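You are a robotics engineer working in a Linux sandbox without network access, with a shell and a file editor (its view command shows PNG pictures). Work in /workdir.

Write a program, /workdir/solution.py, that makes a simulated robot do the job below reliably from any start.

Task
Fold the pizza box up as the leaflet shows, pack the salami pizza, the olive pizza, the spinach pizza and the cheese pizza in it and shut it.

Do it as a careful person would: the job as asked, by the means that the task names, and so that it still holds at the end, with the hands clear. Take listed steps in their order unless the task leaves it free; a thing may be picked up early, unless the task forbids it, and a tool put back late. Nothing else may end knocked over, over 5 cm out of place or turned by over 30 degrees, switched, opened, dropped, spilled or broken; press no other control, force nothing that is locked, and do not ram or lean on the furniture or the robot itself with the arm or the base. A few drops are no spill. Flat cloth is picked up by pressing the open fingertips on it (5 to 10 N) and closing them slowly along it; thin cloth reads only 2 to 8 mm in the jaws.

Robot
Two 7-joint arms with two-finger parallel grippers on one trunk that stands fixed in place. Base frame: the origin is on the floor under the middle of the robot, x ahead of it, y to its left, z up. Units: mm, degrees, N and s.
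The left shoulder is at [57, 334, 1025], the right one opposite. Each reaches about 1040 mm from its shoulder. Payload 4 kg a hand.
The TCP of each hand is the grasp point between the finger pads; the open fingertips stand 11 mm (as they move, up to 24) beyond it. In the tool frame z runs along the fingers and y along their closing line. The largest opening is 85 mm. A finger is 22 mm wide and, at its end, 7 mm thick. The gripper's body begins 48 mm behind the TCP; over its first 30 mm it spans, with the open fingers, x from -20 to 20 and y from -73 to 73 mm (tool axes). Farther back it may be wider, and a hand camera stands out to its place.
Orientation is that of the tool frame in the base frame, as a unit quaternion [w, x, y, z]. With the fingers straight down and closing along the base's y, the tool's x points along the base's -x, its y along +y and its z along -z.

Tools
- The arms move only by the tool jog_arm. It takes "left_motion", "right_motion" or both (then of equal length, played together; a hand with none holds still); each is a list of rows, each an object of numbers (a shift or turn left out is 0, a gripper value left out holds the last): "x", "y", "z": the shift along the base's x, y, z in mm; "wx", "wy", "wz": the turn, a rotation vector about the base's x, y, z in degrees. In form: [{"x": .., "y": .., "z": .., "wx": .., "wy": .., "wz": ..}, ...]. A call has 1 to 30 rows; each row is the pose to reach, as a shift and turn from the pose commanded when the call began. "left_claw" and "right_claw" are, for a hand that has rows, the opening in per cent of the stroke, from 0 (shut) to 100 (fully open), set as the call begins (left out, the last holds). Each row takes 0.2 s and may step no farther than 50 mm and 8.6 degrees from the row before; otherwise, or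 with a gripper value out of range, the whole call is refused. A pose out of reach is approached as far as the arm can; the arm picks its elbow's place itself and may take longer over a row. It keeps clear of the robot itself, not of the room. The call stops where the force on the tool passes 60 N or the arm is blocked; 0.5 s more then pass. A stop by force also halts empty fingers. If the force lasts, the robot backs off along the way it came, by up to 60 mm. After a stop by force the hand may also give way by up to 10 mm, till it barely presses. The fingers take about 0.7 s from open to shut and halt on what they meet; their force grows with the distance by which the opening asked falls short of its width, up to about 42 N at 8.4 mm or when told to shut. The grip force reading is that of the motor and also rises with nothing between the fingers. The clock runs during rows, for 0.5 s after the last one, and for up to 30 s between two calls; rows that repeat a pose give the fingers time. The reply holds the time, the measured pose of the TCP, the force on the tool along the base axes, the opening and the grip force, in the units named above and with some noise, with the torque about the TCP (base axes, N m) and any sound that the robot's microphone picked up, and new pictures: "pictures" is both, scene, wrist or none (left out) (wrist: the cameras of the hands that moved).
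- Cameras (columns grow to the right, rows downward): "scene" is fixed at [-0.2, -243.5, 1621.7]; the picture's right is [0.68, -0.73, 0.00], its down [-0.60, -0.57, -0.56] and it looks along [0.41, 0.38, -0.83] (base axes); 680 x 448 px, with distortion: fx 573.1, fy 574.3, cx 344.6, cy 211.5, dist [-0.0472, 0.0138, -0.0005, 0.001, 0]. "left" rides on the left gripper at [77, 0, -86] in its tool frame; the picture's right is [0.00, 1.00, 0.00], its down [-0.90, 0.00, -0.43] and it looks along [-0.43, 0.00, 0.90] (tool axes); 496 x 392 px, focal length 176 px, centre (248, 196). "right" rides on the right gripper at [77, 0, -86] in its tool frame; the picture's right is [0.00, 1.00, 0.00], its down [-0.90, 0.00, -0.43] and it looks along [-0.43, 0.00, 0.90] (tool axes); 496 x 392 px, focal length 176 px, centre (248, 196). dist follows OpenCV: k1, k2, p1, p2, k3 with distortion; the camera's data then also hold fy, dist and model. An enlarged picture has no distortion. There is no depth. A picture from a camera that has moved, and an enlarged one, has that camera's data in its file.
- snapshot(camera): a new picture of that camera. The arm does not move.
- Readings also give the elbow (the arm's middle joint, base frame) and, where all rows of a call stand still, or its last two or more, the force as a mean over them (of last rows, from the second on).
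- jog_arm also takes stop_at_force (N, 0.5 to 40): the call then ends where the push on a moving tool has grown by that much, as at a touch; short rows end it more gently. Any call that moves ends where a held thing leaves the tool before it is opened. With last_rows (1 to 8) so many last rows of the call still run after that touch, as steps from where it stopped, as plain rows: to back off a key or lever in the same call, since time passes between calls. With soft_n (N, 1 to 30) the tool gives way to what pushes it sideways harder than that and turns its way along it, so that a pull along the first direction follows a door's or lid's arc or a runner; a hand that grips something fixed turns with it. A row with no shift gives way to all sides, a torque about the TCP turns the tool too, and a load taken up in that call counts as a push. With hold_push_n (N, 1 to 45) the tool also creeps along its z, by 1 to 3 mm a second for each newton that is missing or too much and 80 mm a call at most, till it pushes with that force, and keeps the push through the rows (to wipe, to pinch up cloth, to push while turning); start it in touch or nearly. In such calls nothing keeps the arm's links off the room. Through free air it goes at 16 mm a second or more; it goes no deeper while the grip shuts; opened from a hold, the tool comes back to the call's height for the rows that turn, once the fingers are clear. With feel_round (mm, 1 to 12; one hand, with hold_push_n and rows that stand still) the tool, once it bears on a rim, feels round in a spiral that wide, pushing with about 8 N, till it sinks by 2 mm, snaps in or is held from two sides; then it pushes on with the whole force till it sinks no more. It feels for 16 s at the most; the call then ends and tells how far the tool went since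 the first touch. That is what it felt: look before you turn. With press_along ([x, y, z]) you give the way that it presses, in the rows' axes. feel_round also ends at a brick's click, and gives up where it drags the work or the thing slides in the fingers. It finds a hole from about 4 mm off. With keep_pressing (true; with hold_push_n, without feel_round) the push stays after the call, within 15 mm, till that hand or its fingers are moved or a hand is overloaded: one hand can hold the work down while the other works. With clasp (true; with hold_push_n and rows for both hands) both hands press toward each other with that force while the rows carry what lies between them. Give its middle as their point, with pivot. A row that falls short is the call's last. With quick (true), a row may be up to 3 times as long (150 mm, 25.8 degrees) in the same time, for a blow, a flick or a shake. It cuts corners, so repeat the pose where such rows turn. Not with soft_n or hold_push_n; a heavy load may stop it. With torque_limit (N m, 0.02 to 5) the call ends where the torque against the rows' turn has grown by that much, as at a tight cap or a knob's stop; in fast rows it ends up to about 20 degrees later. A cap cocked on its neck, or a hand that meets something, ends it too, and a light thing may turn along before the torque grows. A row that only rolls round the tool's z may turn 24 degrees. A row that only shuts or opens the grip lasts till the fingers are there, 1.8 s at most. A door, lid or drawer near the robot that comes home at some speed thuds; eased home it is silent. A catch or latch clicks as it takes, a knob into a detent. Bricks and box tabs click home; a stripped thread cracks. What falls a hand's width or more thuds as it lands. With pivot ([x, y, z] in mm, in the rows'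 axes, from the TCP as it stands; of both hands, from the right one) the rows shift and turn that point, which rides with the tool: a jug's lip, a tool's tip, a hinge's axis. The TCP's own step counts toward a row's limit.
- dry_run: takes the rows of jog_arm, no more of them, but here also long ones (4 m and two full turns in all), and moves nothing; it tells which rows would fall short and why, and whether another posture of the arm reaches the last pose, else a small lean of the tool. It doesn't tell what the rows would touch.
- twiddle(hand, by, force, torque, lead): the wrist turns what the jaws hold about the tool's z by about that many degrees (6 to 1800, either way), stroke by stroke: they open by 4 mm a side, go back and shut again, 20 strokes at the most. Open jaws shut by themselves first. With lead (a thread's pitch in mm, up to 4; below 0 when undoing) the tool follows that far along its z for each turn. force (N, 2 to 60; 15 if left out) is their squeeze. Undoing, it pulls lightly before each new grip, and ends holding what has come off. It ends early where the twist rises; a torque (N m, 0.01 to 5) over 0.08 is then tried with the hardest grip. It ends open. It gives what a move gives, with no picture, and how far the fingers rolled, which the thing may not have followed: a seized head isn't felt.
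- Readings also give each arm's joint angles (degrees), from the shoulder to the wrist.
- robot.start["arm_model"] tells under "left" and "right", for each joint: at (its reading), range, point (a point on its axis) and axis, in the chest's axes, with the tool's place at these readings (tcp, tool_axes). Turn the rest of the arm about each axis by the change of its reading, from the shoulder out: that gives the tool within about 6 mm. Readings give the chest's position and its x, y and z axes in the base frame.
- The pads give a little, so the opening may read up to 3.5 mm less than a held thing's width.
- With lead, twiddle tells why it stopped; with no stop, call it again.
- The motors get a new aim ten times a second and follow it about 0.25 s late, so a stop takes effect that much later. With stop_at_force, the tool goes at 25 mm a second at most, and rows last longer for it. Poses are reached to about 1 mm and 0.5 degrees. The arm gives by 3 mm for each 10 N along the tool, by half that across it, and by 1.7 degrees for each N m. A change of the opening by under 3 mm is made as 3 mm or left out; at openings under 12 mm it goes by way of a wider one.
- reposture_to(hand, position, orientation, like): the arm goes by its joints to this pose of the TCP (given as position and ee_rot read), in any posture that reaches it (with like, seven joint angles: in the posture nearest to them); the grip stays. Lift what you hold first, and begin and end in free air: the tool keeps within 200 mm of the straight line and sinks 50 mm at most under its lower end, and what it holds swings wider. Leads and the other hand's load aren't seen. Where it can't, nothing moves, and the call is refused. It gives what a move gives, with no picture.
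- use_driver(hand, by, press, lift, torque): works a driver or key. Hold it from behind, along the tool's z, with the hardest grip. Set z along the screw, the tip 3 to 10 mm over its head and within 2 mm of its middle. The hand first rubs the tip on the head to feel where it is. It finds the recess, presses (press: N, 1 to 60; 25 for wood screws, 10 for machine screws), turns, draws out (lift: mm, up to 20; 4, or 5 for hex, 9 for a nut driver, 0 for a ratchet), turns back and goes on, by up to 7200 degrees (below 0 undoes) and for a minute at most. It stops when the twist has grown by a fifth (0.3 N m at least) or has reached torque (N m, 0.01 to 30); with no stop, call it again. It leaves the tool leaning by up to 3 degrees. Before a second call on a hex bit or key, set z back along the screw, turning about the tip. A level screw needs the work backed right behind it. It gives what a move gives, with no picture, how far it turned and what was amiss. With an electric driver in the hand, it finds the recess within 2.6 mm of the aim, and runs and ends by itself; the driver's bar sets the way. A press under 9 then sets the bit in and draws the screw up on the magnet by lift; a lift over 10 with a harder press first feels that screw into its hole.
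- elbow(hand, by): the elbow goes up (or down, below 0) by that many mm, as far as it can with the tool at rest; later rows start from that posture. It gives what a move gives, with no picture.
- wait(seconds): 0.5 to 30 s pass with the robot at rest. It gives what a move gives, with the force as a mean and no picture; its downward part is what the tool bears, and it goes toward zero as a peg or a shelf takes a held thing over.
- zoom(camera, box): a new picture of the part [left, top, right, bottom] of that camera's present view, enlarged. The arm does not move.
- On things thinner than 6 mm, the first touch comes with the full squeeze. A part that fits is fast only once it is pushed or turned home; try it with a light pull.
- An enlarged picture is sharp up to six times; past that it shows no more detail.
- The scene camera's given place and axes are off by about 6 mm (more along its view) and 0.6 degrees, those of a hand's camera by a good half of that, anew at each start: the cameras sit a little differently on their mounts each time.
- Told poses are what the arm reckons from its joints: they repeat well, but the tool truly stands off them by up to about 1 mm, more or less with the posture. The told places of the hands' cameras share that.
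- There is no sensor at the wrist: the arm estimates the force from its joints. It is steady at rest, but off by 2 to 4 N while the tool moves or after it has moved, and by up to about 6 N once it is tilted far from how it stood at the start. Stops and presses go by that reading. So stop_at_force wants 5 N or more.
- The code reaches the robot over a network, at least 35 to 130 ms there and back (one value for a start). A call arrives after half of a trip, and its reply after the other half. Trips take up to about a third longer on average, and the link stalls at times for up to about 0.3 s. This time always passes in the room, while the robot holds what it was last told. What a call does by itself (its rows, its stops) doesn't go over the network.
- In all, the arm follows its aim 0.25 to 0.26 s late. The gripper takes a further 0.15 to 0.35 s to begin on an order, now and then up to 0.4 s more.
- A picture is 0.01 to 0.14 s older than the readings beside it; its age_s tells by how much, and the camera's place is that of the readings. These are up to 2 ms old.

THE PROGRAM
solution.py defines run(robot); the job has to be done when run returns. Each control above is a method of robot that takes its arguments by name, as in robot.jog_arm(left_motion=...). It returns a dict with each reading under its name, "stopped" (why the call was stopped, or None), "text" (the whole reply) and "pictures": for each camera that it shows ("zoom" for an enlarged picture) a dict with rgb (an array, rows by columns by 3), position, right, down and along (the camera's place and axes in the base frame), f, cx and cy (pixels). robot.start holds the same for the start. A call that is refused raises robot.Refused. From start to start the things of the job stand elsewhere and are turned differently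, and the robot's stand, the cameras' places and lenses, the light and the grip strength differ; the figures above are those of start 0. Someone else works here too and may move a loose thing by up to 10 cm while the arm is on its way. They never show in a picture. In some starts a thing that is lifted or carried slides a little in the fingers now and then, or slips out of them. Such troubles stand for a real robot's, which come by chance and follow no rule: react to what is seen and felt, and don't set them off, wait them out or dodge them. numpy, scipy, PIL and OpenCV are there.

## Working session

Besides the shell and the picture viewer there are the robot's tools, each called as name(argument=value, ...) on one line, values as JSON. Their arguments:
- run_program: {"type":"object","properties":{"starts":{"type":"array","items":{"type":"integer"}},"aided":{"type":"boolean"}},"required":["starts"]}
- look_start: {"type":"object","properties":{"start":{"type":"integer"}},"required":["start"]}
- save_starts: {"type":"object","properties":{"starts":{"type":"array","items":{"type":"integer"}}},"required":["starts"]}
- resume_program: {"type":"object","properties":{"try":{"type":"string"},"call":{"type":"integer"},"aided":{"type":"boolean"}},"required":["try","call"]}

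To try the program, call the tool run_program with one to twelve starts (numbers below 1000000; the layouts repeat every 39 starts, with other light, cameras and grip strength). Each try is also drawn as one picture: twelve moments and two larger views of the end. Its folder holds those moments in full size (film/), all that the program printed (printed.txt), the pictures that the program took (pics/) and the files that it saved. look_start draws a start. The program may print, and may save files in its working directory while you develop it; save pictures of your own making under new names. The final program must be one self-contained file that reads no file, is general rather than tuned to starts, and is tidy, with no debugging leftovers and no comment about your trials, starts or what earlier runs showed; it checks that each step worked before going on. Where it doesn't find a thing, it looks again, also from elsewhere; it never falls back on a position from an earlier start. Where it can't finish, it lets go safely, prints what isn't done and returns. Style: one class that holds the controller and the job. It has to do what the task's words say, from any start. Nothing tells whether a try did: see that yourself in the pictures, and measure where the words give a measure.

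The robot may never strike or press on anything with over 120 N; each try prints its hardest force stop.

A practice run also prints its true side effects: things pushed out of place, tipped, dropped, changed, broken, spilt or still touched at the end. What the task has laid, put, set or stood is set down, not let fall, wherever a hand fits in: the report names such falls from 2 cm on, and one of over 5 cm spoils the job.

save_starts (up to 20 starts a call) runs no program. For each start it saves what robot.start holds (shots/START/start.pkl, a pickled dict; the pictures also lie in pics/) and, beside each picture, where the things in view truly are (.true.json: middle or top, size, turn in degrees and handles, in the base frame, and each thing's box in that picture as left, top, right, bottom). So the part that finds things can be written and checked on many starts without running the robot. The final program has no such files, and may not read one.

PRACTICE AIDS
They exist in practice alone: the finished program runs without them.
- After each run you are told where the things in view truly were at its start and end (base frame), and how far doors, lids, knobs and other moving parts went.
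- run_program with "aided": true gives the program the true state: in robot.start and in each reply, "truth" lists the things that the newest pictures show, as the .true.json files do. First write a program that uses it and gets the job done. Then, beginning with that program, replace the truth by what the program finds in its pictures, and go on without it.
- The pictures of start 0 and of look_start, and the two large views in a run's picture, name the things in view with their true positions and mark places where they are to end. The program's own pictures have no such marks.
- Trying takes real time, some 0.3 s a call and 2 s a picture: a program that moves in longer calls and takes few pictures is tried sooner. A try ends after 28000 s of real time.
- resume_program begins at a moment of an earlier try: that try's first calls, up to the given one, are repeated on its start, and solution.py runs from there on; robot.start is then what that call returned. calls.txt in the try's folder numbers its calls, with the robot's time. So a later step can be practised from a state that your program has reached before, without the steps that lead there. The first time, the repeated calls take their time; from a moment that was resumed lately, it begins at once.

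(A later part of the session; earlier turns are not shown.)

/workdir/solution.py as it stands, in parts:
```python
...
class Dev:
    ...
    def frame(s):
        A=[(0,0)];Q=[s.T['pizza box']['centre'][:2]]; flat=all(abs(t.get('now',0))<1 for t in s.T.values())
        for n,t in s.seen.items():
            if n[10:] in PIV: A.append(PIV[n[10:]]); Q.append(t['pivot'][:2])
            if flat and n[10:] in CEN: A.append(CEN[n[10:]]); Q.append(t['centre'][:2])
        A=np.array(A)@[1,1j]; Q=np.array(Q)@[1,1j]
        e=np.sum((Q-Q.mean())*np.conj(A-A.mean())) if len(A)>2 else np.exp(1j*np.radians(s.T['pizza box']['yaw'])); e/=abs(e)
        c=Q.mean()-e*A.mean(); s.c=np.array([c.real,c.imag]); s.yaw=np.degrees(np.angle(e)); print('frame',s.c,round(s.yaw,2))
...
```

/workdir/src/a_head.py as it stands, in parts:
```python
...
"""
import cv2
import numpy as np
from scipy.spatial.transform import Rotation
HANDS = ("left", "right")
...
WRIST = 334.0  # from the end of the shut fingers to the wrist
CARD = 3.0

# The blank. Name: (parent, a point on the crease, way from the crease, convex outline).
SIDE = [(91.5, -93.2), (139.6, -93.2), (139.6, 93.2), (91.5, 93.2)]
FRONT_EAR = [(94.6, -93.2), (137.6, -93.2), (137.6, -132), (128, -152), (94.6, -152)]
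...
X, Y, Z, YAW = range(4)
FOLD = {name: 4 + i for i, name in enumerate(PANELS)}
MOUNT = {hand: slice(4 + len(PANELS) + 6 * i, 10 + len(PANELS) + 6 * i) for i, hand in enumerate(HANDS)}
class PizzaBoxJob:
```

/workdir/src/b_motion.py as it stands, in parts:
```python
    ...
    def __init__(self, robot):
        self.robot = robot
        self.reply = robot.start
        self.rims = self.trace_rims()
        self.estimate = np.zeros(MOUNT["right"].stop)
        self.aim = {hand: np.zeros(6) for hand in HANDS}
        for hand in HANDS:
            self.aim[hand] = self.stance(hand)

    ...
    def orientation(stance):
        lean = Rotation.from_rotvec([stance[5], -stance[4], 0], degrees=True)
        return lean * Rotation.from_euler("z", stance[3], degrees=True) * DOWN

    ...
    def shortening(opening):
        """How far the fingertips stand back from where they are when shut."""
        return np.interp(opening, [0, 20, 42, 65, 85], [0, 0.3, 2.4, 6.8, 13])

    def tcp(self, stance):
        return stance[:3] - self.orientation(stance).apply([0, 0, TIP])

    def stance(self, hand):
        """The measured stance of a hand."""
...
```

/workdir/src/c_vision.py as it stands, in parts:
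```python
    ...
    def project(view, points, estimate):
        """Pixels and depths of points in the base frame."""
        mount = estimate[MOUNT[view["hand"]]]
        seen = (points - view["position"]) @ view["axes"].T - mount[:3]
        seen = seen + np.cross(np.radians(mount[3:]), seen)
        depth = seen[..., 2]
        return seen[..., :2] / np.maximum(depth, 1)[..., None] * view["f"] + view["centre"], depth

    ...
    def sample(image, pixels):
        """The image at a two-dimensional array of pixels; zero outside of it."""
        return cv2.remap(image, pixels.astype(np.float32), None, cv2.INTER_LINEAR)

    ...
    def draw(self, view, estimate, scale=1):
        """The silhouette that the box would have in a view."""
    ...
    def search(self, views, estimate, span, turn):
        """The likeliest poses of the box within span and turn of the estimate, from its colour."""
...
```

View /workdir/tmp/a.png

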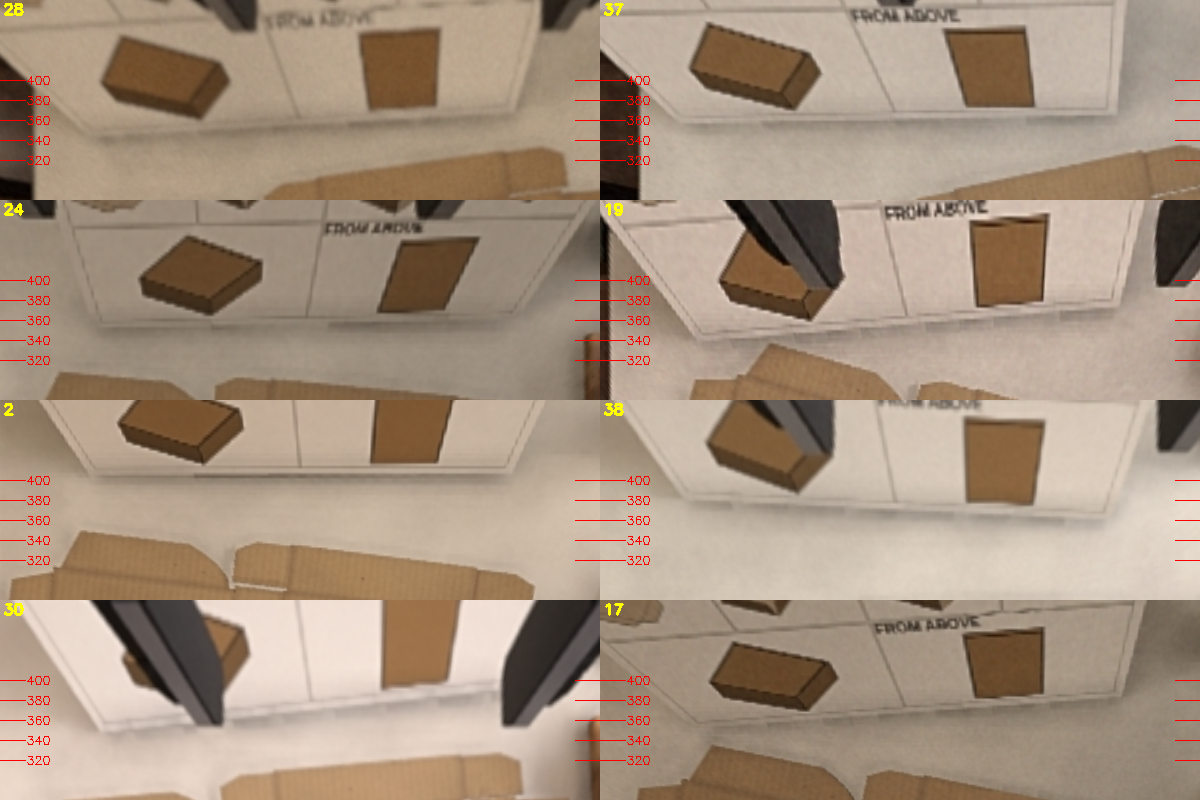

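```bash
cd /workdir && df -h . | tail -1
python3 - <<'E'
p='/workdir/src/b_motion.py'; s=open(p).read()
s=s.replace('''        self.aim = {hand: np.zeros(6) for hand in HANDS}
''','''        self.holder = None
        self.aim = {hand: np.zeros(6) for hand in HANDS}
''')
s+='''    def turn(self):
        """The matrix that turns box directions into base directions."""
        return Rotation.from_euler("z", self.estimate[YAW], degrees=True).as_matrix()

    def at(self, u, v, w, yaw, lean=(0, 0)):
        """The stance for a place, a yaw and a lean in the box frame."""
        turn = self.turn()
        return np.r_[self.estimate[:3] + turn @ (u, v, w), yaw + self.estimate[YAW], turn[:2, :2] @ lean]

    def in_box(self, point):
        return (point[:3] - self.estimate[:3]) @ self.turn()

    def force(self, hand):
        return self.reply[hand + "_wrist_force"] @ self.turn()

    def by_corner(self, stance, opening, offset=0.0, toward=(1, 0)):
        """The stance that puts a finger's lowest corner, offset along the closing line, on that place."""
        turn = self.orientation(stance)
        side = np.sign(turn.apply([0, 1, 0]) @ self.turn() @ (*toward, 0))
        lowest = -11 * np.clip(20 * turn.apply([1, 0, 0])[2], -1, 1)
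        return stance - np.r_[turn.apply([lowest, side * offset, -self.shortening(opening)]), 0, 0, 0]

    def rows(self, start, way, step):
        """Splits a way (stations by hands by stance) into rows that the arms accept."""
        found = []
        for end in way:
            change = end - start
            far = max(np.linalg.norm(change[:, :3], axis=1).max(),
                      *(np.linalg.norm(self.tcp(b) - self.tcp(a)) for a, b in zip(start, end)))
            count = int(max(far / step, np.linalg.norm(change[:, 3:], axis=1).max() / 7.5) - 1e-6) + 1
            found += list(np.linspace(start, end, count + 1)[1:])
            start = end
        return np.array(found)

    def move_both(self, ways, openings=None, step=40, **options):
        """Takes the hands through their stances together. Tells whether a touch ended it."""
        hands = list(ways)
        count = max(map(len, ways.values()))
        way = np.array([[ways[hand][min(i, len(ways[hand]) - 1)] for hand in hands] for i in range(count)], float)
        claws = {hand + "_claw": min(opening / 0.85, 100) for hand, opening in (openings or {}).items()}
        while len(way):
            start = np.array([self.aim[hand] for hand in hands])
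            way = self.rows(start, way, step)
            sent = way[:min(30, np.sum(np.cumprod(np.abs(way - start)[:, :, 3].max(1) < 160)))]
            motions = {}
            for i, hand in enumerate(hands):
                origin, back = self.tcp(start[i]), self.orientation(start[i]).inv()
                motions[hand + "_motion"] = [
                    dict(zip(("x", "y", "z", "wx", "wy", "wz"),
                             np.r_[self.tcp(row) - origin,
                                   (self.orientation(row) * back).as_rotvec(degrees=True)].tolist()))
                    for row in sent[:, i]]
            self.reply = self.robot.jog_arm(**motions, **claws, **options)
            stop = self.reply["stopped"]
            row = re.search(r"stopped in row (\\d+)", self.reply["text"])
            done = min(int(row.group(1)), len(sent)) if stop and row else len(sent)
            for i, hand in enumerate(hands):
                self.aim[hand] = sent[done - 1, i]
                if stop or "hold_push_n" in options:
                    self.aim[hand] = self.stance(hand)
            if stop and "as much as was asked" in stop:
                return True
            if stop and "left the tool" not in stop:
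                raise RuntimeError("a move was stopped: " + stop)
            way = way[done:] if not stop or done < len(way) else way[-1:]
        return False

    def move(self, hand, *way, opening=None, **options):
        return self.move_both({hand: way}, None if opening is None else {hand: opening}, **options)

    def shift(self, hand, *offsets, **options):
        """Moves a hand by offsets in the box frame, all from where it is now."""
        turn = self.turn()
        return self.move(hand, *[self.aim[hand] + np.r_[turn @ offset, 0, 0, 0] for offset in offsets], **options)

    def press(self, hand, force, way=(0, 0, -1), rows=6, **options):
        """Lets a hand creep along a box direction till it pushes with that force."""
        self.move(hand, *[self.aim[hand]] * rows, hold_push_n=force,
                  press_along=(self.turn() @ way).tolist(), **options)

    def wait(self, seconds):
        self.reply = self.robot.wait(seconds=seconds)

    def look(self, *hands):
        """Views from hands that stand in free air."""
        self.wait(0.5)
        for hand in hands:
            self.aim[hand] = self.stance(hand)
        return [self.make_view(hand, self.robot.snapshot(camera=hand)["pictures"][hand]) for hand in hands]

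'''
open(p,'w').write(s)
p='/workdir/src/a_head.py'; s=open(p).read()
s=s.replace('import cv2\n','import re\n\nimport cv2\n')
s=s.replace('''CARD = 3.0
''','''CARD = 3.0
WORK_YAW = {"left": 270, "right": -90}  # fingers close along u, cameras on the lid's side
WORK_LEAN = {"left": -1, "right": 1}  # each hand leans in along v from its own side
''')
open(p,'w').write(s)
E
cat > src/d_survey.py <<'E'
    # ---------------------------------------------------------------- finding and placing the blank

    def spread(self, pose=(20, 20, 0, 6), mounts=False):
        """How far each entry of the estimate is expected to be off; zero holds it fixed."""
        spread = np.zeros(len(self.estimate))
        spread[:4] = pose
        for hand in HANDS if mounts else ():
            spread[MOUNT[hand]] = 4, 4, 4, 0.4, 0.4, 0.4
        return spread

    def find_blank(self):
        """Looks for the blank from above, from one place after another."""
        for ahead, aside, height in ((330, 0, 1000), (420, -120, 1080), (350, 120, 1080)):
            self.move_both({"left": [(ahead, 300 + aside, height, 0, 0, 0)],
                            "right": [(ahead, -110 + aside, height, 0, 0, 0)]}, {"left": 85, "right": 85})
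            views = self.look(*HANDS)
            for level in (740, 700, 780):
                self.estimate[:4] = 440, 180, level, 0
                guesses = self.search(views, self.estimate, 220, 42)
                estimate, _, share = max((self.fit(views, guess, self.spread((30, 30, 30, 10), mounts=True))
                                          for guess in guesses), key=lambda result: result[2])
                if share > 0.6:
                    self.estimate = estimate
                    return views
        raise RuntimeError("the blank was not found")

    def calibrate(self, views, table=None):
        """Fits both cameras' mounting errors and the blank's pose to views from several sides."""
        prior = self.estimate.copy()
        prior[MOUNT["left"].start:] = 0
        if table is not None:
            prior[Z] = table
        spread = self.spread((30, 30, 30 if table is None else 0.1, 10), mounts=True)
        self.estimate = self.fit(views, prior, spread, (14, 9, 5, 3, 3))[0]
        still = self.spread((1e-3, 1e-3, 0, 1e-3))
        return all(self.fit([view], self.estimate, still, (3,))[2] > 0.6 for view in views)

    def survey(self):
        """Finds the blank, calibrates the cameras on it and feels the table's height."""
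        for _ in range(4):
            above = self.find_blank()
            self.move_both({"left": [self.at(-60, 230, 190, 160)], "right": [self.at(-30, -120, 150, 0)]})
            views = above + self.look(*HANDS)
            self.move_both({hand: [self.resting(hand, spot, 130)] for hand, spot in DRAG_SPOTS.items()},
                           {hand: 20 for hand in HANDS})
            views += self.look(*HANDS)
            if not self.calibrate(views):
                continue
            table = self.touch_down()
            if self.calibrate(views, table):
                return above
            self.lift_off()
        raise RuntimeError("the blank did not keep still for the cameras")

    def resting(self, hand, spot, w=CARD, lean=30):
        """The stance in which a hand bears on the card at a spot, leaning in from its own side."""
        return self.by_corner(self.at(*spot, w, WORK_YAW[hand], (0, lean * WORK_LEAN[hand])), 20)

    def touch_down(self):
        """Sets both hands on the card, ready to slide it. Gives the table's height as felt."""
        self.move_both({hand: [self.resting(hand, spot, 60)] for hand, spot in DRAG_SPOTS.items()})
        for hand, spot in DRAG_SPOTS.items():
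            if not self.move(hand, self.resting(hand, spot, -15), step=5, stop_at_force=8):
                raise RuntimeError("no card was felt under the %s hand" % hand)
        self.move_both({hand: [self.aim[hand] - (0, 0, 3, 0, 0, 0)] * 2 for hand in HANDS})
        return self.estimate[Z] + 0.3 + np.mean([self.stance(hand)[2] - self.resting(hand, spot)[2]
                                                 for hand, spot in DRAG_SPOTS.items()])

    def lift_off(self):
        self.move_both({hand: [self.aim[hand] + (0, 0, rise, 0, 0, 0) for rise in (15, 130)] for hand in HANDS})

    def free_table(self, views, xs, ys):
        """For a grid on the table: in how many views a cell is seen, and in how many it is bare."""
        grid = np.stack(np.meshgrid(xs, ys, [self.estimate[Z]], indexing="ij"), -1)[:, :, 0]
        seen = bare = 0
        for view in views:
            pixels = self.project(view, grid, self.estimate)[0]
            box = cv2.dilate(self.draw(view, self.estimate), np.ones((7, 7), np.uint8)) > 0
            clear = self.sample((view["free"] & ~box).astype(np.float32), pixels) > 0.99
            seen, bare = seen + clear, bare + (clear & (self.sample(view["kind"], pixels) < -0.5))
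        return seen, bare

    def choose_place(self, views):
        """Where the blank is to be folded: square to the table's near edge and clear of the board."""
        x, y = self.estimate[:2]
        xs = np.arange(x - 330, x, 2.0)
        seen, bare = self.free_table(views, xs, np.arange(y - 250, y + 300, 4.0))
        table = bare.sum(1) > 0.5 * np.maximum(seen.sum(1), 10)
        if not table.any():
            raise RuntimeError("the table's edge was not found")
        x = xs[table].min() + 160
        ys = np.arange(y - 400, y - 120, 2.0)
        seen, bare = self.free_table(views, np.arange(x - 110, x + 110, 3.0), ys)
        taken = ((seen > 0) & (bare == 0)).sum(0) > 5
        self.board_edge = ys[taken].max() if taken.any() else y - 285
        return x, self.board_edge + 285

    def slide(self, x, y):
        """With both hands on the card, slides the box to a place and squares it to the robot."""
        start, goal = self.estimate[:4].copy(), np.array([x, y, self.estimate[Z], 0])
        held = {hand: (self.in_box(self.aim[hand]), self.aim[hand][3] - start[YAW],
                       self.aim[hand][4:] @ self.turn()[:2, :2]) for hand in HANDS}
        ways = {hand: [] for hand in HANDS}
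        for share in np.linspace(0, 1, 9)[1:]:
            self.estimate[:4] = start + (goal - start) * share
            if goal[Y] > start[Y]:
                self.estimate[Y] = start[Y] + (goal[Y] - start[Y]) * min(2 * share, 1)
            for hand, (place, yaw, lean) in held.items():
                ways[hand].append(self.at(*place, yaw, lean))
        self.move_both({hand: way + way[-1:] for hand, way in ways.items()}, step=10)
        self.lift_off()

E
cat > src/z_dev.py <<'E'


# ======================= development harness (not part of the final program)
import pickle, time, traceback, builtins
np.set_printoptions(precision=1, suppress=True, linewidth=220)
_log = open('log.txt', 'w')
def print(*a):
    _log.write(' '.join(map(str, a)) + '\n'); _log.flush()
    if a and str(a[0]).startswith(('Not done', 'Done', 'SUM')): builtins.print(*a)
class Spy:
    def __init__(s, robot):
        s.robot = robot; s.Refused = robot.Refused; s.start = robot.start; s.n = CALL0; s.T = {}; s.job = None; s.pic = 0
        if 'left_position' not in s.start: s.start = s.wait(seconds=.5)
    def truth(s, r):
        tr = r.get('truth')
        if not tr: return
        if isinstance(tr, dict): tr = tr.get('things', tr)
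        out = []
        for t in tr:
            o = s.T.get(t['name']); s.T[t['name']] = t
            if 'now' in t and abs(t['now'] - s.T.get('_' + t['name'], 0)) > .95:
                s.T['_' + t['name']] = t['now']
                out.append('%s=%.0f' % (t['name'][10:].replace('left ', 'N').replace('right ', 'F').replace(' ', '_'), t['now']))
            if 'tilt' in t and o and (np.abs(np.subtract(o['centre'], t['centre'])).max() > 1.5 or abs(o['yaw'] - t['yaw']) > 1 or o['tilt'] != t['tilt']):
                out.insert(0, '%s %s y%s t%s' % (t['name'], [int(x) for x in t['centre']], t['yaw'], t['tilt']))
        if out: print('      T:', ' '.join(dict.fromkeys(out)))
    def __getattr__(s, name):
        def call(**k):
            import sys
            f = sys._getframe(1); tags = []
            while f and len(tags) < 1:
                if f.f_code.co_name not in ('move_both', 'move', 'shift', 'press', 'wait', 'look', '<listcomp>', '<lambda>', 'locate'): tags.append(f.f_code.co_name)
                f = f.f_back
            try: r = getattr(s.robot, name)(**k)
            except s.Refused as e:
                print('REFUSED', tags, e); raise
            s.n += 1; j = s.job
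            if name == 'jog_arm' and j:
                keep = j.reply; j.reply = r; msg = ''
                for h in HANDS:
                    if h + '_motion' in k:
                        st = j.stance(h); msg += '%s %s F%s o%.1f g%.0f ' % (h[0].upper(), np.r_[j.in_box(st), st[3] - j.estimate[YAW], st[4:] @ j.turn()[:2, :2]], j.force(h), r[h + '_opening'], r[h + '_grip_force'])
                j.reply = keep
                extra = [l for l in r['text'].split('\n') if not l.startswith(('time_s', 'left_', 'right_', 'chest', 'truth', 'stops so far'))]
                extra = re.sub(r'the force on the tool changed by as much.*', 'touch', ' | '.join(extra)).replace('the held thing left the tool; the commanded pose is now the measured one', 'LEFT')
                print('#%d %.0fs %s' % (s.n, r['time_s'], tags[0]), msg, extra[:220])
            s.truth(r)
            return r
        return call
class Dev(PizzaBoxJob):
    def make_view(s, hand, picture):
        v = super().make_view(hand, picture); s.robot.pic += 1
        rec = dict(hand=hand, picture=dict(picture, rgb=cv2.imencode('.png', picture['rgb'])[1]), reply={k: x for k, x in s.reply.items() if k not in ('pictures', 'truth')},
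                   aim=s.aim, estimate=s.estimate.copy(), T=dict(s.robot.T), call=s.robot.n, state=s.state())
        pickle.dump(rec, open('v%03d.pkl' % s.robot.n, 'wb')); v['call'] = s.robot.n
        return v
    def state(s):
        return {k: x for k, x in vars(s).items() if k not in ('robot', 'reply', 'rims')}
    def report(s, tag=''):
        T = s.robot.T; b = T.get('pizza box'); e = s.estimate; out = []
        for n, i in FOLD.items():
            t = T.get('pizza box ' + n.replace('near', 'left').replace('far', 'right').replace('wing', 'lid wing').replace('flap', 'lid flap'))
            if (t and abs(t['now'] - e[i]) > 2) or (not t and abs(e[i]) > 1 and not b): out.append('%s %.0f(%s)' % (n, e[i], t and round(t['now'])))
        print('   E#%d' % s.robot.n, tag, e[:4], 'err', b and e[:4] - [*b['centre'][:2], 740, b['yaw']], ', '.join(out))
    def calibrate(s, views, table=None):
        ok = super().calibrate(views, table); s.report('calib %s L%s R%s' % (ok, np.round(s.estimate[MOUNT['left']], 2), np.round(s.estimate[MOUNT['right']], 2))); return ok
def run(robot):
    spy = Spy(robot); job = Dev(spy); spy.job = job; t0 = time.time()
    try: script(job)
    except Exception: print(traceback.format_exc()); builtins.print(traceback.format_exc())
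    print('real time', time.time() - t0, 'cpu', time.process_time())
E
cat > src/build.py <<'E'
"""build.py script.py [run call]  -> dev solution;  build.py final -> tidy solution"""
import sys,glob,pickle,base64
parts=sorted(glob.glob('/workdir/src/[a-y]_*.py'))
src=''.join(open(p).read() for p in parts).rstrip()+'\n'
if sys.argv[1]=='final':
    src+='\n\ndef run(robot):\n    PizzaBoxJob(robot).run()\n'
else:
    call=0; state=None
    if len(sys.argv)>3:
        call=int(sys.argv[3]); state=pickle.load(open(glob.glob('/workdir/runs/%s_*/state%03d.pkl'%(sys.argv[2],call))[0],'rb'))
    src+=open('/workdir/src/z_dev.py').read()+'CALL0=%d\nimport base64\nSTATE=pickle.loads(base64.b64decode(%r))\n'%(call,base64.b64encode(pickle.dumps(state)))+open('/workdir/dev/'+sys.argv[1]).read()
open('/workdir/solution.py','w').write(src); compile(src,'s','exec')
E
python3 - <<'E'
p='/workdir/src/a_head.py'; s=open(p).read()
s=s.replace('''
# The blank.''','''DRAG_SPOTS = {"left": (0, 250), "right": (0, 0)}

# The blank.''')
open(p,'w').write(s)
E
cat > dev/s1.py <<'E'
def script(j):
    above=j.survey(); x,y=j.choose_place(above); print('place',x,y,'board',j.board_edge)
    j.slide(x,y)
    vs=j.look(*HANDS)
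    for v in vs:
        keep=j.estimate; j.estimate,err,share=j.fit([v],keep,j.spread()); j.report('%s share %.2f %s'%(v['hand'],share,err[:4])); j.estimate=keep
    j.move('right',np.array([x+10,j.board_edge-70,j.estimate[Z]+150,0,0,0]),opening=66); j.look('right')
    P=[t['centre'] for n,t in j.robot.T.items() if n.endswith(' pizza')]
    for k,c in enumerate(P[:2]):
        j.move('right',np.array([c[0],c[1],c[2]+45,0,-15*k,0])); j.look('right')
E
python3 src/build.py s1.py && echo ok
```

```text
/dev/vda        252G  1.8G   80G   3% /
ok
```

run_program(starts=[36,35,27,7], aided=true)

```text
start 36: the program ran to its end; ended at 44 s after 31 calls; force stops 0; side effects: none; picture: runs/037_start36/film.png
truly, at the start (base frame, mm): pizza box middle [567.0, 264.0, 741.0], turned 2.0 degrees; salami pizza middle [542.0, -86.0, 760.0], turned -84.0 degrees; pizza box inside top [566.0, 266.0, 743.0], turned 2.0 degrees; olive pizza middle [529.0, -3.0, 760.0], turned -82.0 degrees; spinach pizza middle [655.0, -68.0, 760.0], turned -80.0 degrees; cheese pizza middle [642.0, 15.0, 760.0], turned -78.0 degrees; pizza box left side middle [451.0, 259.0, 741.0], turned to 0.0 degrees (shut 90.0, open 0.0); pizza box back wall middle [562.0, 385.0, 741.0], turned to -0.0 degrees (shut 90.0, open 0.0); pizza box front wall middle [571.0, 143.0, 741.0], turned to -0.0 degrees (shut 90.0, open 0.0); pizza box left back ear middle [446.0, 380.0, 741.0], turned to 0.0 degrees (shut 90.0, open 0.0); pizza box left front ear middle [456.0, 137.0, 741.0], turned to -0.0 degrees (shut 90.0, open 0.0); pizza box right side middle [682.0, 269.0, 741.0], turned to 0.0 degrees (shut 90.0, open 0.0); pizza box wall top middle [573.0, 116.0, 741.0],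 turned to -0.0 degrees (shut 90.0, open 0.0); pizza box inner wall middle [574.0, 89.0, 741.0], turned to 0.0 degrees (shut 90.0, open 0.0); pizza box right back ear middle [677.0, 389.0, 741.0], turned to 0.0 degrees (shut 90.0, open 0.0); pizza box right front ear middle [687.0, 146.0, 741.0], turned to -0.0 degrees (shut 90.0, open 0.0)
truly, at the end (base frame, mm): pizza box middle [517.0, 313.0, 742.0], turned 2.0 degrees; salami pizza middle [542.0, -86.0, 760.0], turned -84.0 degrees; pizza box inside top [517.0, 314.0, 743.0], turned 2.0 degrees; olive pizza middle [529.0, -3.0, 760.0], turned -82.0 degrees; spinach pizza middle [655.0, -68.0, 760.0], turned -80.0 degrees; cheese pizza middle [642.0, 15.0, 760.0], turned -78.0 degrees; serving board middle [592.0, -36.0, 745.0], turned -81.0 degrees; pizza box lid middle [506.0, 549.0, 741.0], turned to 0.0 degrees (shut 90.0, open 0.0); pizza box inner wall middle [524.0, 138.0, 742.0], turned to 0.0 degrees (shut 90.0, open 0.0); pizza box lid flap middle [501.0, 660.0, 742.0], turned to 0.0 degrees (shut 90.0, open 0.0); pizza box left lid wing middle [400.0, 547.0, 742.0], turned to 0.0 degrees (shut 90.0, open 0.0); pizza box wall top middle [523.0, 165.0, 742.0], turned to 0.0 degrees (shut 90.0, open 0.0); pizza box right lid wing middle [612.0, 557.0, 742.0], turned to 0.0 degrees (shut 90.0, open 0.0); pizza box back wall middle [511.0, 433.0, 741.0], turned to -0.0 degrees (shut 90.0, open 0.0); pizza box front wall middle [522.0, 192.0, 742.0], turned to 0.0 degrees (shut 90.0, open 0.0); pizza box left back ear middle [396.0, 428.0, 742.0], turned to 0.0 degrees (shut 90.0, open 0.0)
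truly, parts that move: pizza box left side turns from 90 (shut) to 0 (open) degrees: 0 at the start, 0 to 0 on the way, 0 at the end; pizza box back wall turns from 90 (shut) to 0 (open) degrees: -0 at the start, -0 to -0 on the way, -0 at the end; pizza box front wall turns from 90 (shut) to 0 (open) degrees: -0 at the start, -0 to -0 on the way, 0 at the end; pizza box left back ear turns from 90 (shut) to 0 (open) degrees: 0 at the start, 0 to 0 on the way, 0 at the end; pizza box left front ear turns from 90 (shut) to 0 (open) degrees: -0 at the start, -0 to -0 on the way, 0 at the end; pizza box right side turns from 90 (shut) to 0 (open) degrees: 0 at the start, 0 to 0 on the way, 0 at the end; pizza box wall top turns from 90 (shut) to 0 (open) degrees: -0 at the start, -0 to -0 on the way, 0 at the end; pizza box inner wall turns from 90 (shut) to 0 (open) degrees: 0 at the start, 0 to 0 on the way, 0 at the end

start 35: the program ran to its end; ended at 45 s after 30 calls; force stops 0; side effects: none; picture: runs/037_start35/film.png
truly, at the start (base frame, mm): pizza box middle [373.0, 263.0, 741.0], turned -18.0 degrees; salami pizza middle [372.0, -69.0, 760.0], turned -100.0 degrees; pizza box inside top [374.0, 265.0, 743.0], turned -18.0 degrees; olive pizza middle [381.0, 15.0, 760.0], turned -98.0 degrees; spinach pizza middle [485.0, -82.0, 760.0], turned -96.0 degrees; cheese pizza middle [495.0, 2.0, 760.0], turned -94.0 degrees; green shaker lid middle [670.0, 0.0, 820.0], turned -90.0 degrees; oregano shaker middle [670.0, 0.0, 776.0], turned -90.0 degrees; serving board middle [433.0, -33.0, 745.0], turned -97.0 degrees; pizza box back wall middle [411.0, 378.0, 741.0], turned to -0.0 degrees (shut 90.0, open 0.0); pizza box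 right back ear middle [520.0, 341.0, 741.0], turned to 0.0 degrees (shut 90.0, open 0.0); pizza box right front ear middle [445.0, 111.0, 741.0], turned to -0.0 degrees (shut 90.0, open 0.0); pizza box right side middle [483.0, 227.0, 741.0], turned to 0.0 degrees (shut 90.0, open 0.0); pizza box left back ear middle [301.0, 413.0, 741.0], turned to 0.0 degrees (shut 90.0, open 0.0); pizza box lid middle [447.0, 488.0, 741.0], turned to 0.0 degrees (shut 90.0, open 0.0); pizza box left side middle [263.0, 299.0, 741.0], turned to 0.0 degrees (shut 90.0, open 0.0)
truly, at the end (base frame, mm): pizza box middle [384.0, 329.0, 742.0], turned -9.0 degrees; salami pizza middle [372.0, -69.0, 760.0], turned -100.0 degrees; pizza box inside top [384.0, 331.0, 743.0], turned -9.0 degrees; olive pizza middle [381.0, 15.0, 760.0], turned -98.0 degrees; spinach pizza middle [485.0, -82.0, 760.0], turned -96.0 degrees; cheese pizza middle [495.0, 2.0, 760.0], turned -94.0 degrees; serving board middle [433.0, -33.0, 745.0], turned -97.0 degrees; pizza box lid middle [420.0, 563.0, 741.0], turned to 0.0 degrees (shut 90.0, open 0.0); pizza box inner wall middle [358.0, 156.0, 742.0], turned to 0.0 degrees (shut 90.0, open 0.0); pizza box left lid wing middle [316.0, 582.0, 742.0], turned to 0.0 degrees (shut 90.0, open 0.0); pizza box lid flap middle [437.0, 672.0, 742.0], turned to 0.0 degrees (shut 90.0, open 0.0); pizza box wall top middle [362.0, 182.0, 742.0], turned to 0.0 degrees (shut 90.0, open 0.0); pizza box back wall middle [402.0, 448.0, 742.0], turned to -0.0 degrees (shut 90.0, open 0.0); pizza box right lid wing middle [525.0, 550.0, 742.0], turned to 0.0 degrees (shut 90.0, open 0.0); pizza box front wall middle [366.0, 210.0, 742.0], turned to 0.0 degrees (shut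 90.0, open 0.0); pizza box right front ear middle [480.0, 190.0, 742.0], turned to 0.0 degrees (shut 90.0, open 0.0)
truly, parts that move: pizza box back wall turns from 90 (shut) to 0 (open) degrees: -0 at the start, -0 to -0 on the way, -0 at the end; pizza box right back ear turns from 90 (shut) to 0 (open) degrees: 0 at the start, 0 to 0 on the way, 0 at the end; pizza box right front ear turns from 90 (shut) to 0 (open) degrees: -0 at the start, -0 to -0 on the way, 0 at the end; pizza box right side turns from 90 (shut) to 0 (open) degrees: 0 at the start, 0 to 0 on the way, 0 at the end; pizza box left back ear turns from 90 (shut) to 0 (open) degrees: 0 at the start, 0 to 0 on the way, 0 at the end; pizza box lid turns from 90 (shut) to 0 (open) degrees: 0 at the start, 0 to 0 on the way, 0 at the end; pizza box left side turns from 90 (shut) to 0 (open) degrees: 0 at the start, 0 to 0 on the way, 0 at the end; pizza box front wall turns from 90 (shut) to 0 (open) degrees: -0 at the start, -0 to -0 on the way, 0 at the end

start 27: the program ran to its end; ended at 43 s after 30 calls; force stops 0; side effects: none; picture: runs/037_start27/film.png
truly, at the start (base frame, mm): pizza box middle [327.0, 168.0, 741.0], turned -4.0 degrees; salami pizza middle [455.0, -93.0, 760.0], turned 78.0 degrees; pizza box inside top [327.0, 170.0, 743.0], turned -4.0 degrees; olive pizza middle [441.0, -176.0, 760.0], turned 80.0 degrees; spinach pizza middle [342.0, -74.0, 760.0], turned 82.0 degrees; cheese pizza middle [329.0, -157.0, 760.0], turned 84.0 degrees; leaflet middle [659.0, 223.0, 873.0], turned -92.0 degrees; green shaker lid middle [620.0, -100.0, 820.0], turned -90.0 degrees; pizza box right back ear middle [451.0, 279.0, 741.0], turned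 to 0.0 degrees (shut 90.0, open 0.0); oregano shaker middle [620.0, -100.0, 776.0], turned -90.0 degrees; pizza box right side middle [442.0, 160.0, 741.0], turned to 0.0 degrees (shut 90.0, open 0.0); serving board middle [392.0, -125.0, 745.0], turned 81.0 degrees; pizza box back wall middle [336.0, 288.0, 741.0], turned to -0.0 degrees (shut 90.0, open 0.0); pizza box right lid wing middle [450.0, 399.0, 741.0], turned to 0.0 degrees (shut 90.0, open 0.0); pizza box right front ear middle [433.0, 37.0, 741.0], turned to -0.0 degrees (shut 90.0, open 0.0); pizza box lid middle [344.0, 404.0, 741.0], turned to 0.0 degrees (shut 90.0, open 0.0)
truly, at the end (base frame, mm): pizza box middle [333.0, 238.0, 742.0], turned -2.0 degrees; salami pizza middle [469.0, -120.0, 760.0], turned 77.0 degrees; pizza box inside top [333.0, 240.0, 743.0], turned -2.0 degrees; olive pizza middle [441.0, -176.0, 760.0], turned 80.0 degrees; spinach pizza middle [342.0, -74.0, 760.0], turned 82.0 degrees; cheese pizza middle [329.0, -157.0, 760.0], turned 84.0 degrees; serving board middle [392.0, -125.0, 745.0], turned 81.0 degrees; pizza box lid middle [342.0, 474.0, 741.0], turned to 0.0 degrees (shut 90.0, open 0.0); pizza box lid flap middle [347.0, 585.0, 742.0], turned to 0.0 degrees (shut 90.0, open 0.0); pizza box left lid wing middle [237.0, 482.0, 742.0], turned to 0.0 degrees (shut 90.0, open 0.0); pizza box right lid wing middle [448.0, 473.0, 742.0], turned to 0.0 degrees (shut 90.0, open 0.0); oregano shaker middle [620.0, -100.0, 776.0], turned -90.0 degrees; pizza box back wall middle [338.0, 359.0, 741.0], turned to -0.0 degrees (shut 90.0, open 0.0); pizza box left back ear middle [222.0, 363.0, 742.0], turned to 0.0 degrees (shut 90.0, open 0.0); pizza box right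 back ear middle [453.0, 354.0, 742.0], turned to 0.0 degrees (shut 90.0, open 0.0); pizza box inner wall middle [326.0, 63.0, 742.0], turned to 0.0 degrees (shut 90.0, open 0.0)
truly, parts that move: pizza box right back ear turns from 90 (shut) to 0 (open) degrees: 0 at the start, 0 to 0 on the way, 0 at the end; pizza box right side turns from 90 (shut) to 0 (open) degrees: 0 at the start, 0 to 0 on the way, 0 at the end; pizza box back wall turns from 90 (shut) to 0 (open) degrees: -0 at the start, -0 to -0 on the way, -0 at the end; pizza box right lid wing turns from 90 (shut) to 0 (open) degrees: 0 at the start, 0 to 0 on the way, 0 at the end; pizza box right front ear turns from 90 (shut) to 0 (open) degrees: -0 at the start, -0 to -0 on the way, 0 at the end; pizza box lid turns from 90 (shut) to 0 (open) degrees: 0 at the start, 0 to 0 on the way, 0 at the end; pizza box inner wall turns from 90 (shut) to 0 (open) degrees: 0 at the start, 0 to 0 on the way, 0 at the end; pizza box left back ear turns from 90 (shut) to 0 (open) degrees: 0 at the start, 0 to 0 on the way, 0 at the end

start 7: the program ran to its end; ended at 25 s after 15 calls; force stops 0; side effects: none; picture: runs/037_start7/film.png
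truly, at the start (base frame, mm): pizza box middle [351.0, 155.0, 741.0], turned 4.0 degrees; salami pizza middle [333.0, -238.0, 760.0], turned -86.0 degrees; pizza box inside top [351.0, 156.0, 743.0], turned 4.0 degrees; olive pizza middle [323.0, -154.0, 760.0], turned -84.0 degrees; spinach pizza middle [447.0, -224.0, 760.0], turned -82.0 degrees; cheese pizza middle [437.0, -141.0, 760.0], turned -80.0 degrees; pizza box front wall middle [359.0, 34.0, 741.0], turned to -0.0 degrees (shut 90.0, open 0.0); pizza box wall top middle [361.0, 7.0, 741.0], turned to -0.0 degrees (shut 90.0, open 0.0); pizza box inner wall middle [363.0, -20.0, 741.0], turned to 0.0 degrees (shut 90.0, open 0.0); pizza box right front ear middle [475.0, 40.0, 741.0], turned to -0.0 degrees (shut 90.0, open 0.0); pizza box left front ear middle [244.0, 25.0, 741.0], turned to -0.0 degrees (shut 90.0, open 0.0); green shaker lid middle [620.0, -150.0, 820.0], turned -90.0 degrees; pizza box right side middle [466.0, 163.0, 741.0], turned to 0.0 degrees (shut 90.0, open 0.0); pizza box left side middle [236.0, 147.0, 741.0], turned to 0.0 degrees (shut 90.0, open 0.0); oregano shaker middle [620.0, -150.0, 776.0], turned -90.0 degrees; serving board middle [385.0, -189.0, 745.0], turned -83.0 degrees
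truly, at the end (base frame, mm): pizza box middle [351.0, 155.0, 741.0], turned 4.0 degrees; salami pizza middle [333.0, -238.0, 760.0], turned -86.0 degrees; pizza box inside top [351.0, 156.0, 743.0], turned 4.0 degrees; olive pizza middle [323.0, -154.0, 760.0], turned -84.0 degrees; spinach pizza middle [447.0, -224.0, 760.0], turned -82.0 degrees; cheese pizza middle [437.0, -141.0, 760.0], turned -80.0 degrees; pizza box lid middle [335.0, 391.0, 741.0], turned to 0.0 degrees (shut 90.0, open 0.0); pizza box left lid wing middle [229.0, 387.0, 741.0], turned to 0.0 degrees (shut 90.0, open 0.0); pizza box lid flap middle [328.0, 501.0, 741.0], turned to 0.0 degrees (shut 90.0, open 0.0); pizza box back wall middle [343.0, 275.0, 741.0], turned to -0.0 degrees (shut 90.0, open 0.0); pizza box front wall middle [359.0, 34.0, 741.0], turned to -0.0 degrees (shut 90.0, open 0.0); pizza box wall top middle [361.0, 7.0, 741.0], turned to -0.0 degrees (shut 90.0, open 0.0); pizza box left back ear middle [228.0, 267.0, 741.0], turned to 0.0 degrees (shut 90.0, open 0.0); pizza box inner wall middle [363.0, -20.0, 741.0], turned to 0.0 degrees (shut 90.0, open 0.0); pizza box left front ear middle [244.0, 25.0, 741.0], turned to -0.0 degrees (shut 90.0, open 0.0); pizza box right lid wing middle [440.0, 401.0, 741.0], turned to 0.0 degrees (shut 90.0, open 0.0)
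truly, parts that move: pizza box front wall turns from 90 (shut) to 0 (open) degrees: -0 at the start, -0 to -0 on the way, -0 at the end; pizza box wall top turns from 90 (shut) to 0 (open) degrees: -0 at the start, -0 to -0 on the way, -0 at the end; pizza box inner wall turns from 90 (shut) to 0 (open) degrees: 0 at the start, 0 to 0 on the way, 0 at the end; pizza box right front ear turns from 90 (shut) to 0 (open) degrees: -0 at the start, -0 to -0 on the way, -0 at the end; pizza box left front ear turns from 90 (shut) to 0 (open) degrees: -0 at the start, -0 to -0 on the way, -0 at the end; pizza box right side turns from 90 (shut) to 0 (open) degrees: 0 at the start, 0 to 0 on the way, 0 at the end; pizza box left side turns from 90 (shut) to 0 (open) degrees: 0 at the start, 0 to 0 on the way, 0 at the end; pizza box back wall turns from 90 (shut) to 0 (open) degrees: -0 at the start, -0 to -0 on the way, -0 at the end
Traceback (most recent call last):
  File "solution.py", line 567, in run
    try: script(job)
         ~~~~~~^^^^^
  File "solution.py", line 574, in script
    above=j.survey(); x,y=j.choose_place(above); print('place',x,y,'board',j.board_edge)
  File "solution.py", line 436, in survey
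    table = self.touch_down()
  File "solution.py", line 451, in touch_down
    raise RuntimeError("no card was felt under the %s hand" % hand)
RuntimeError: no card was felt under the left hand
```

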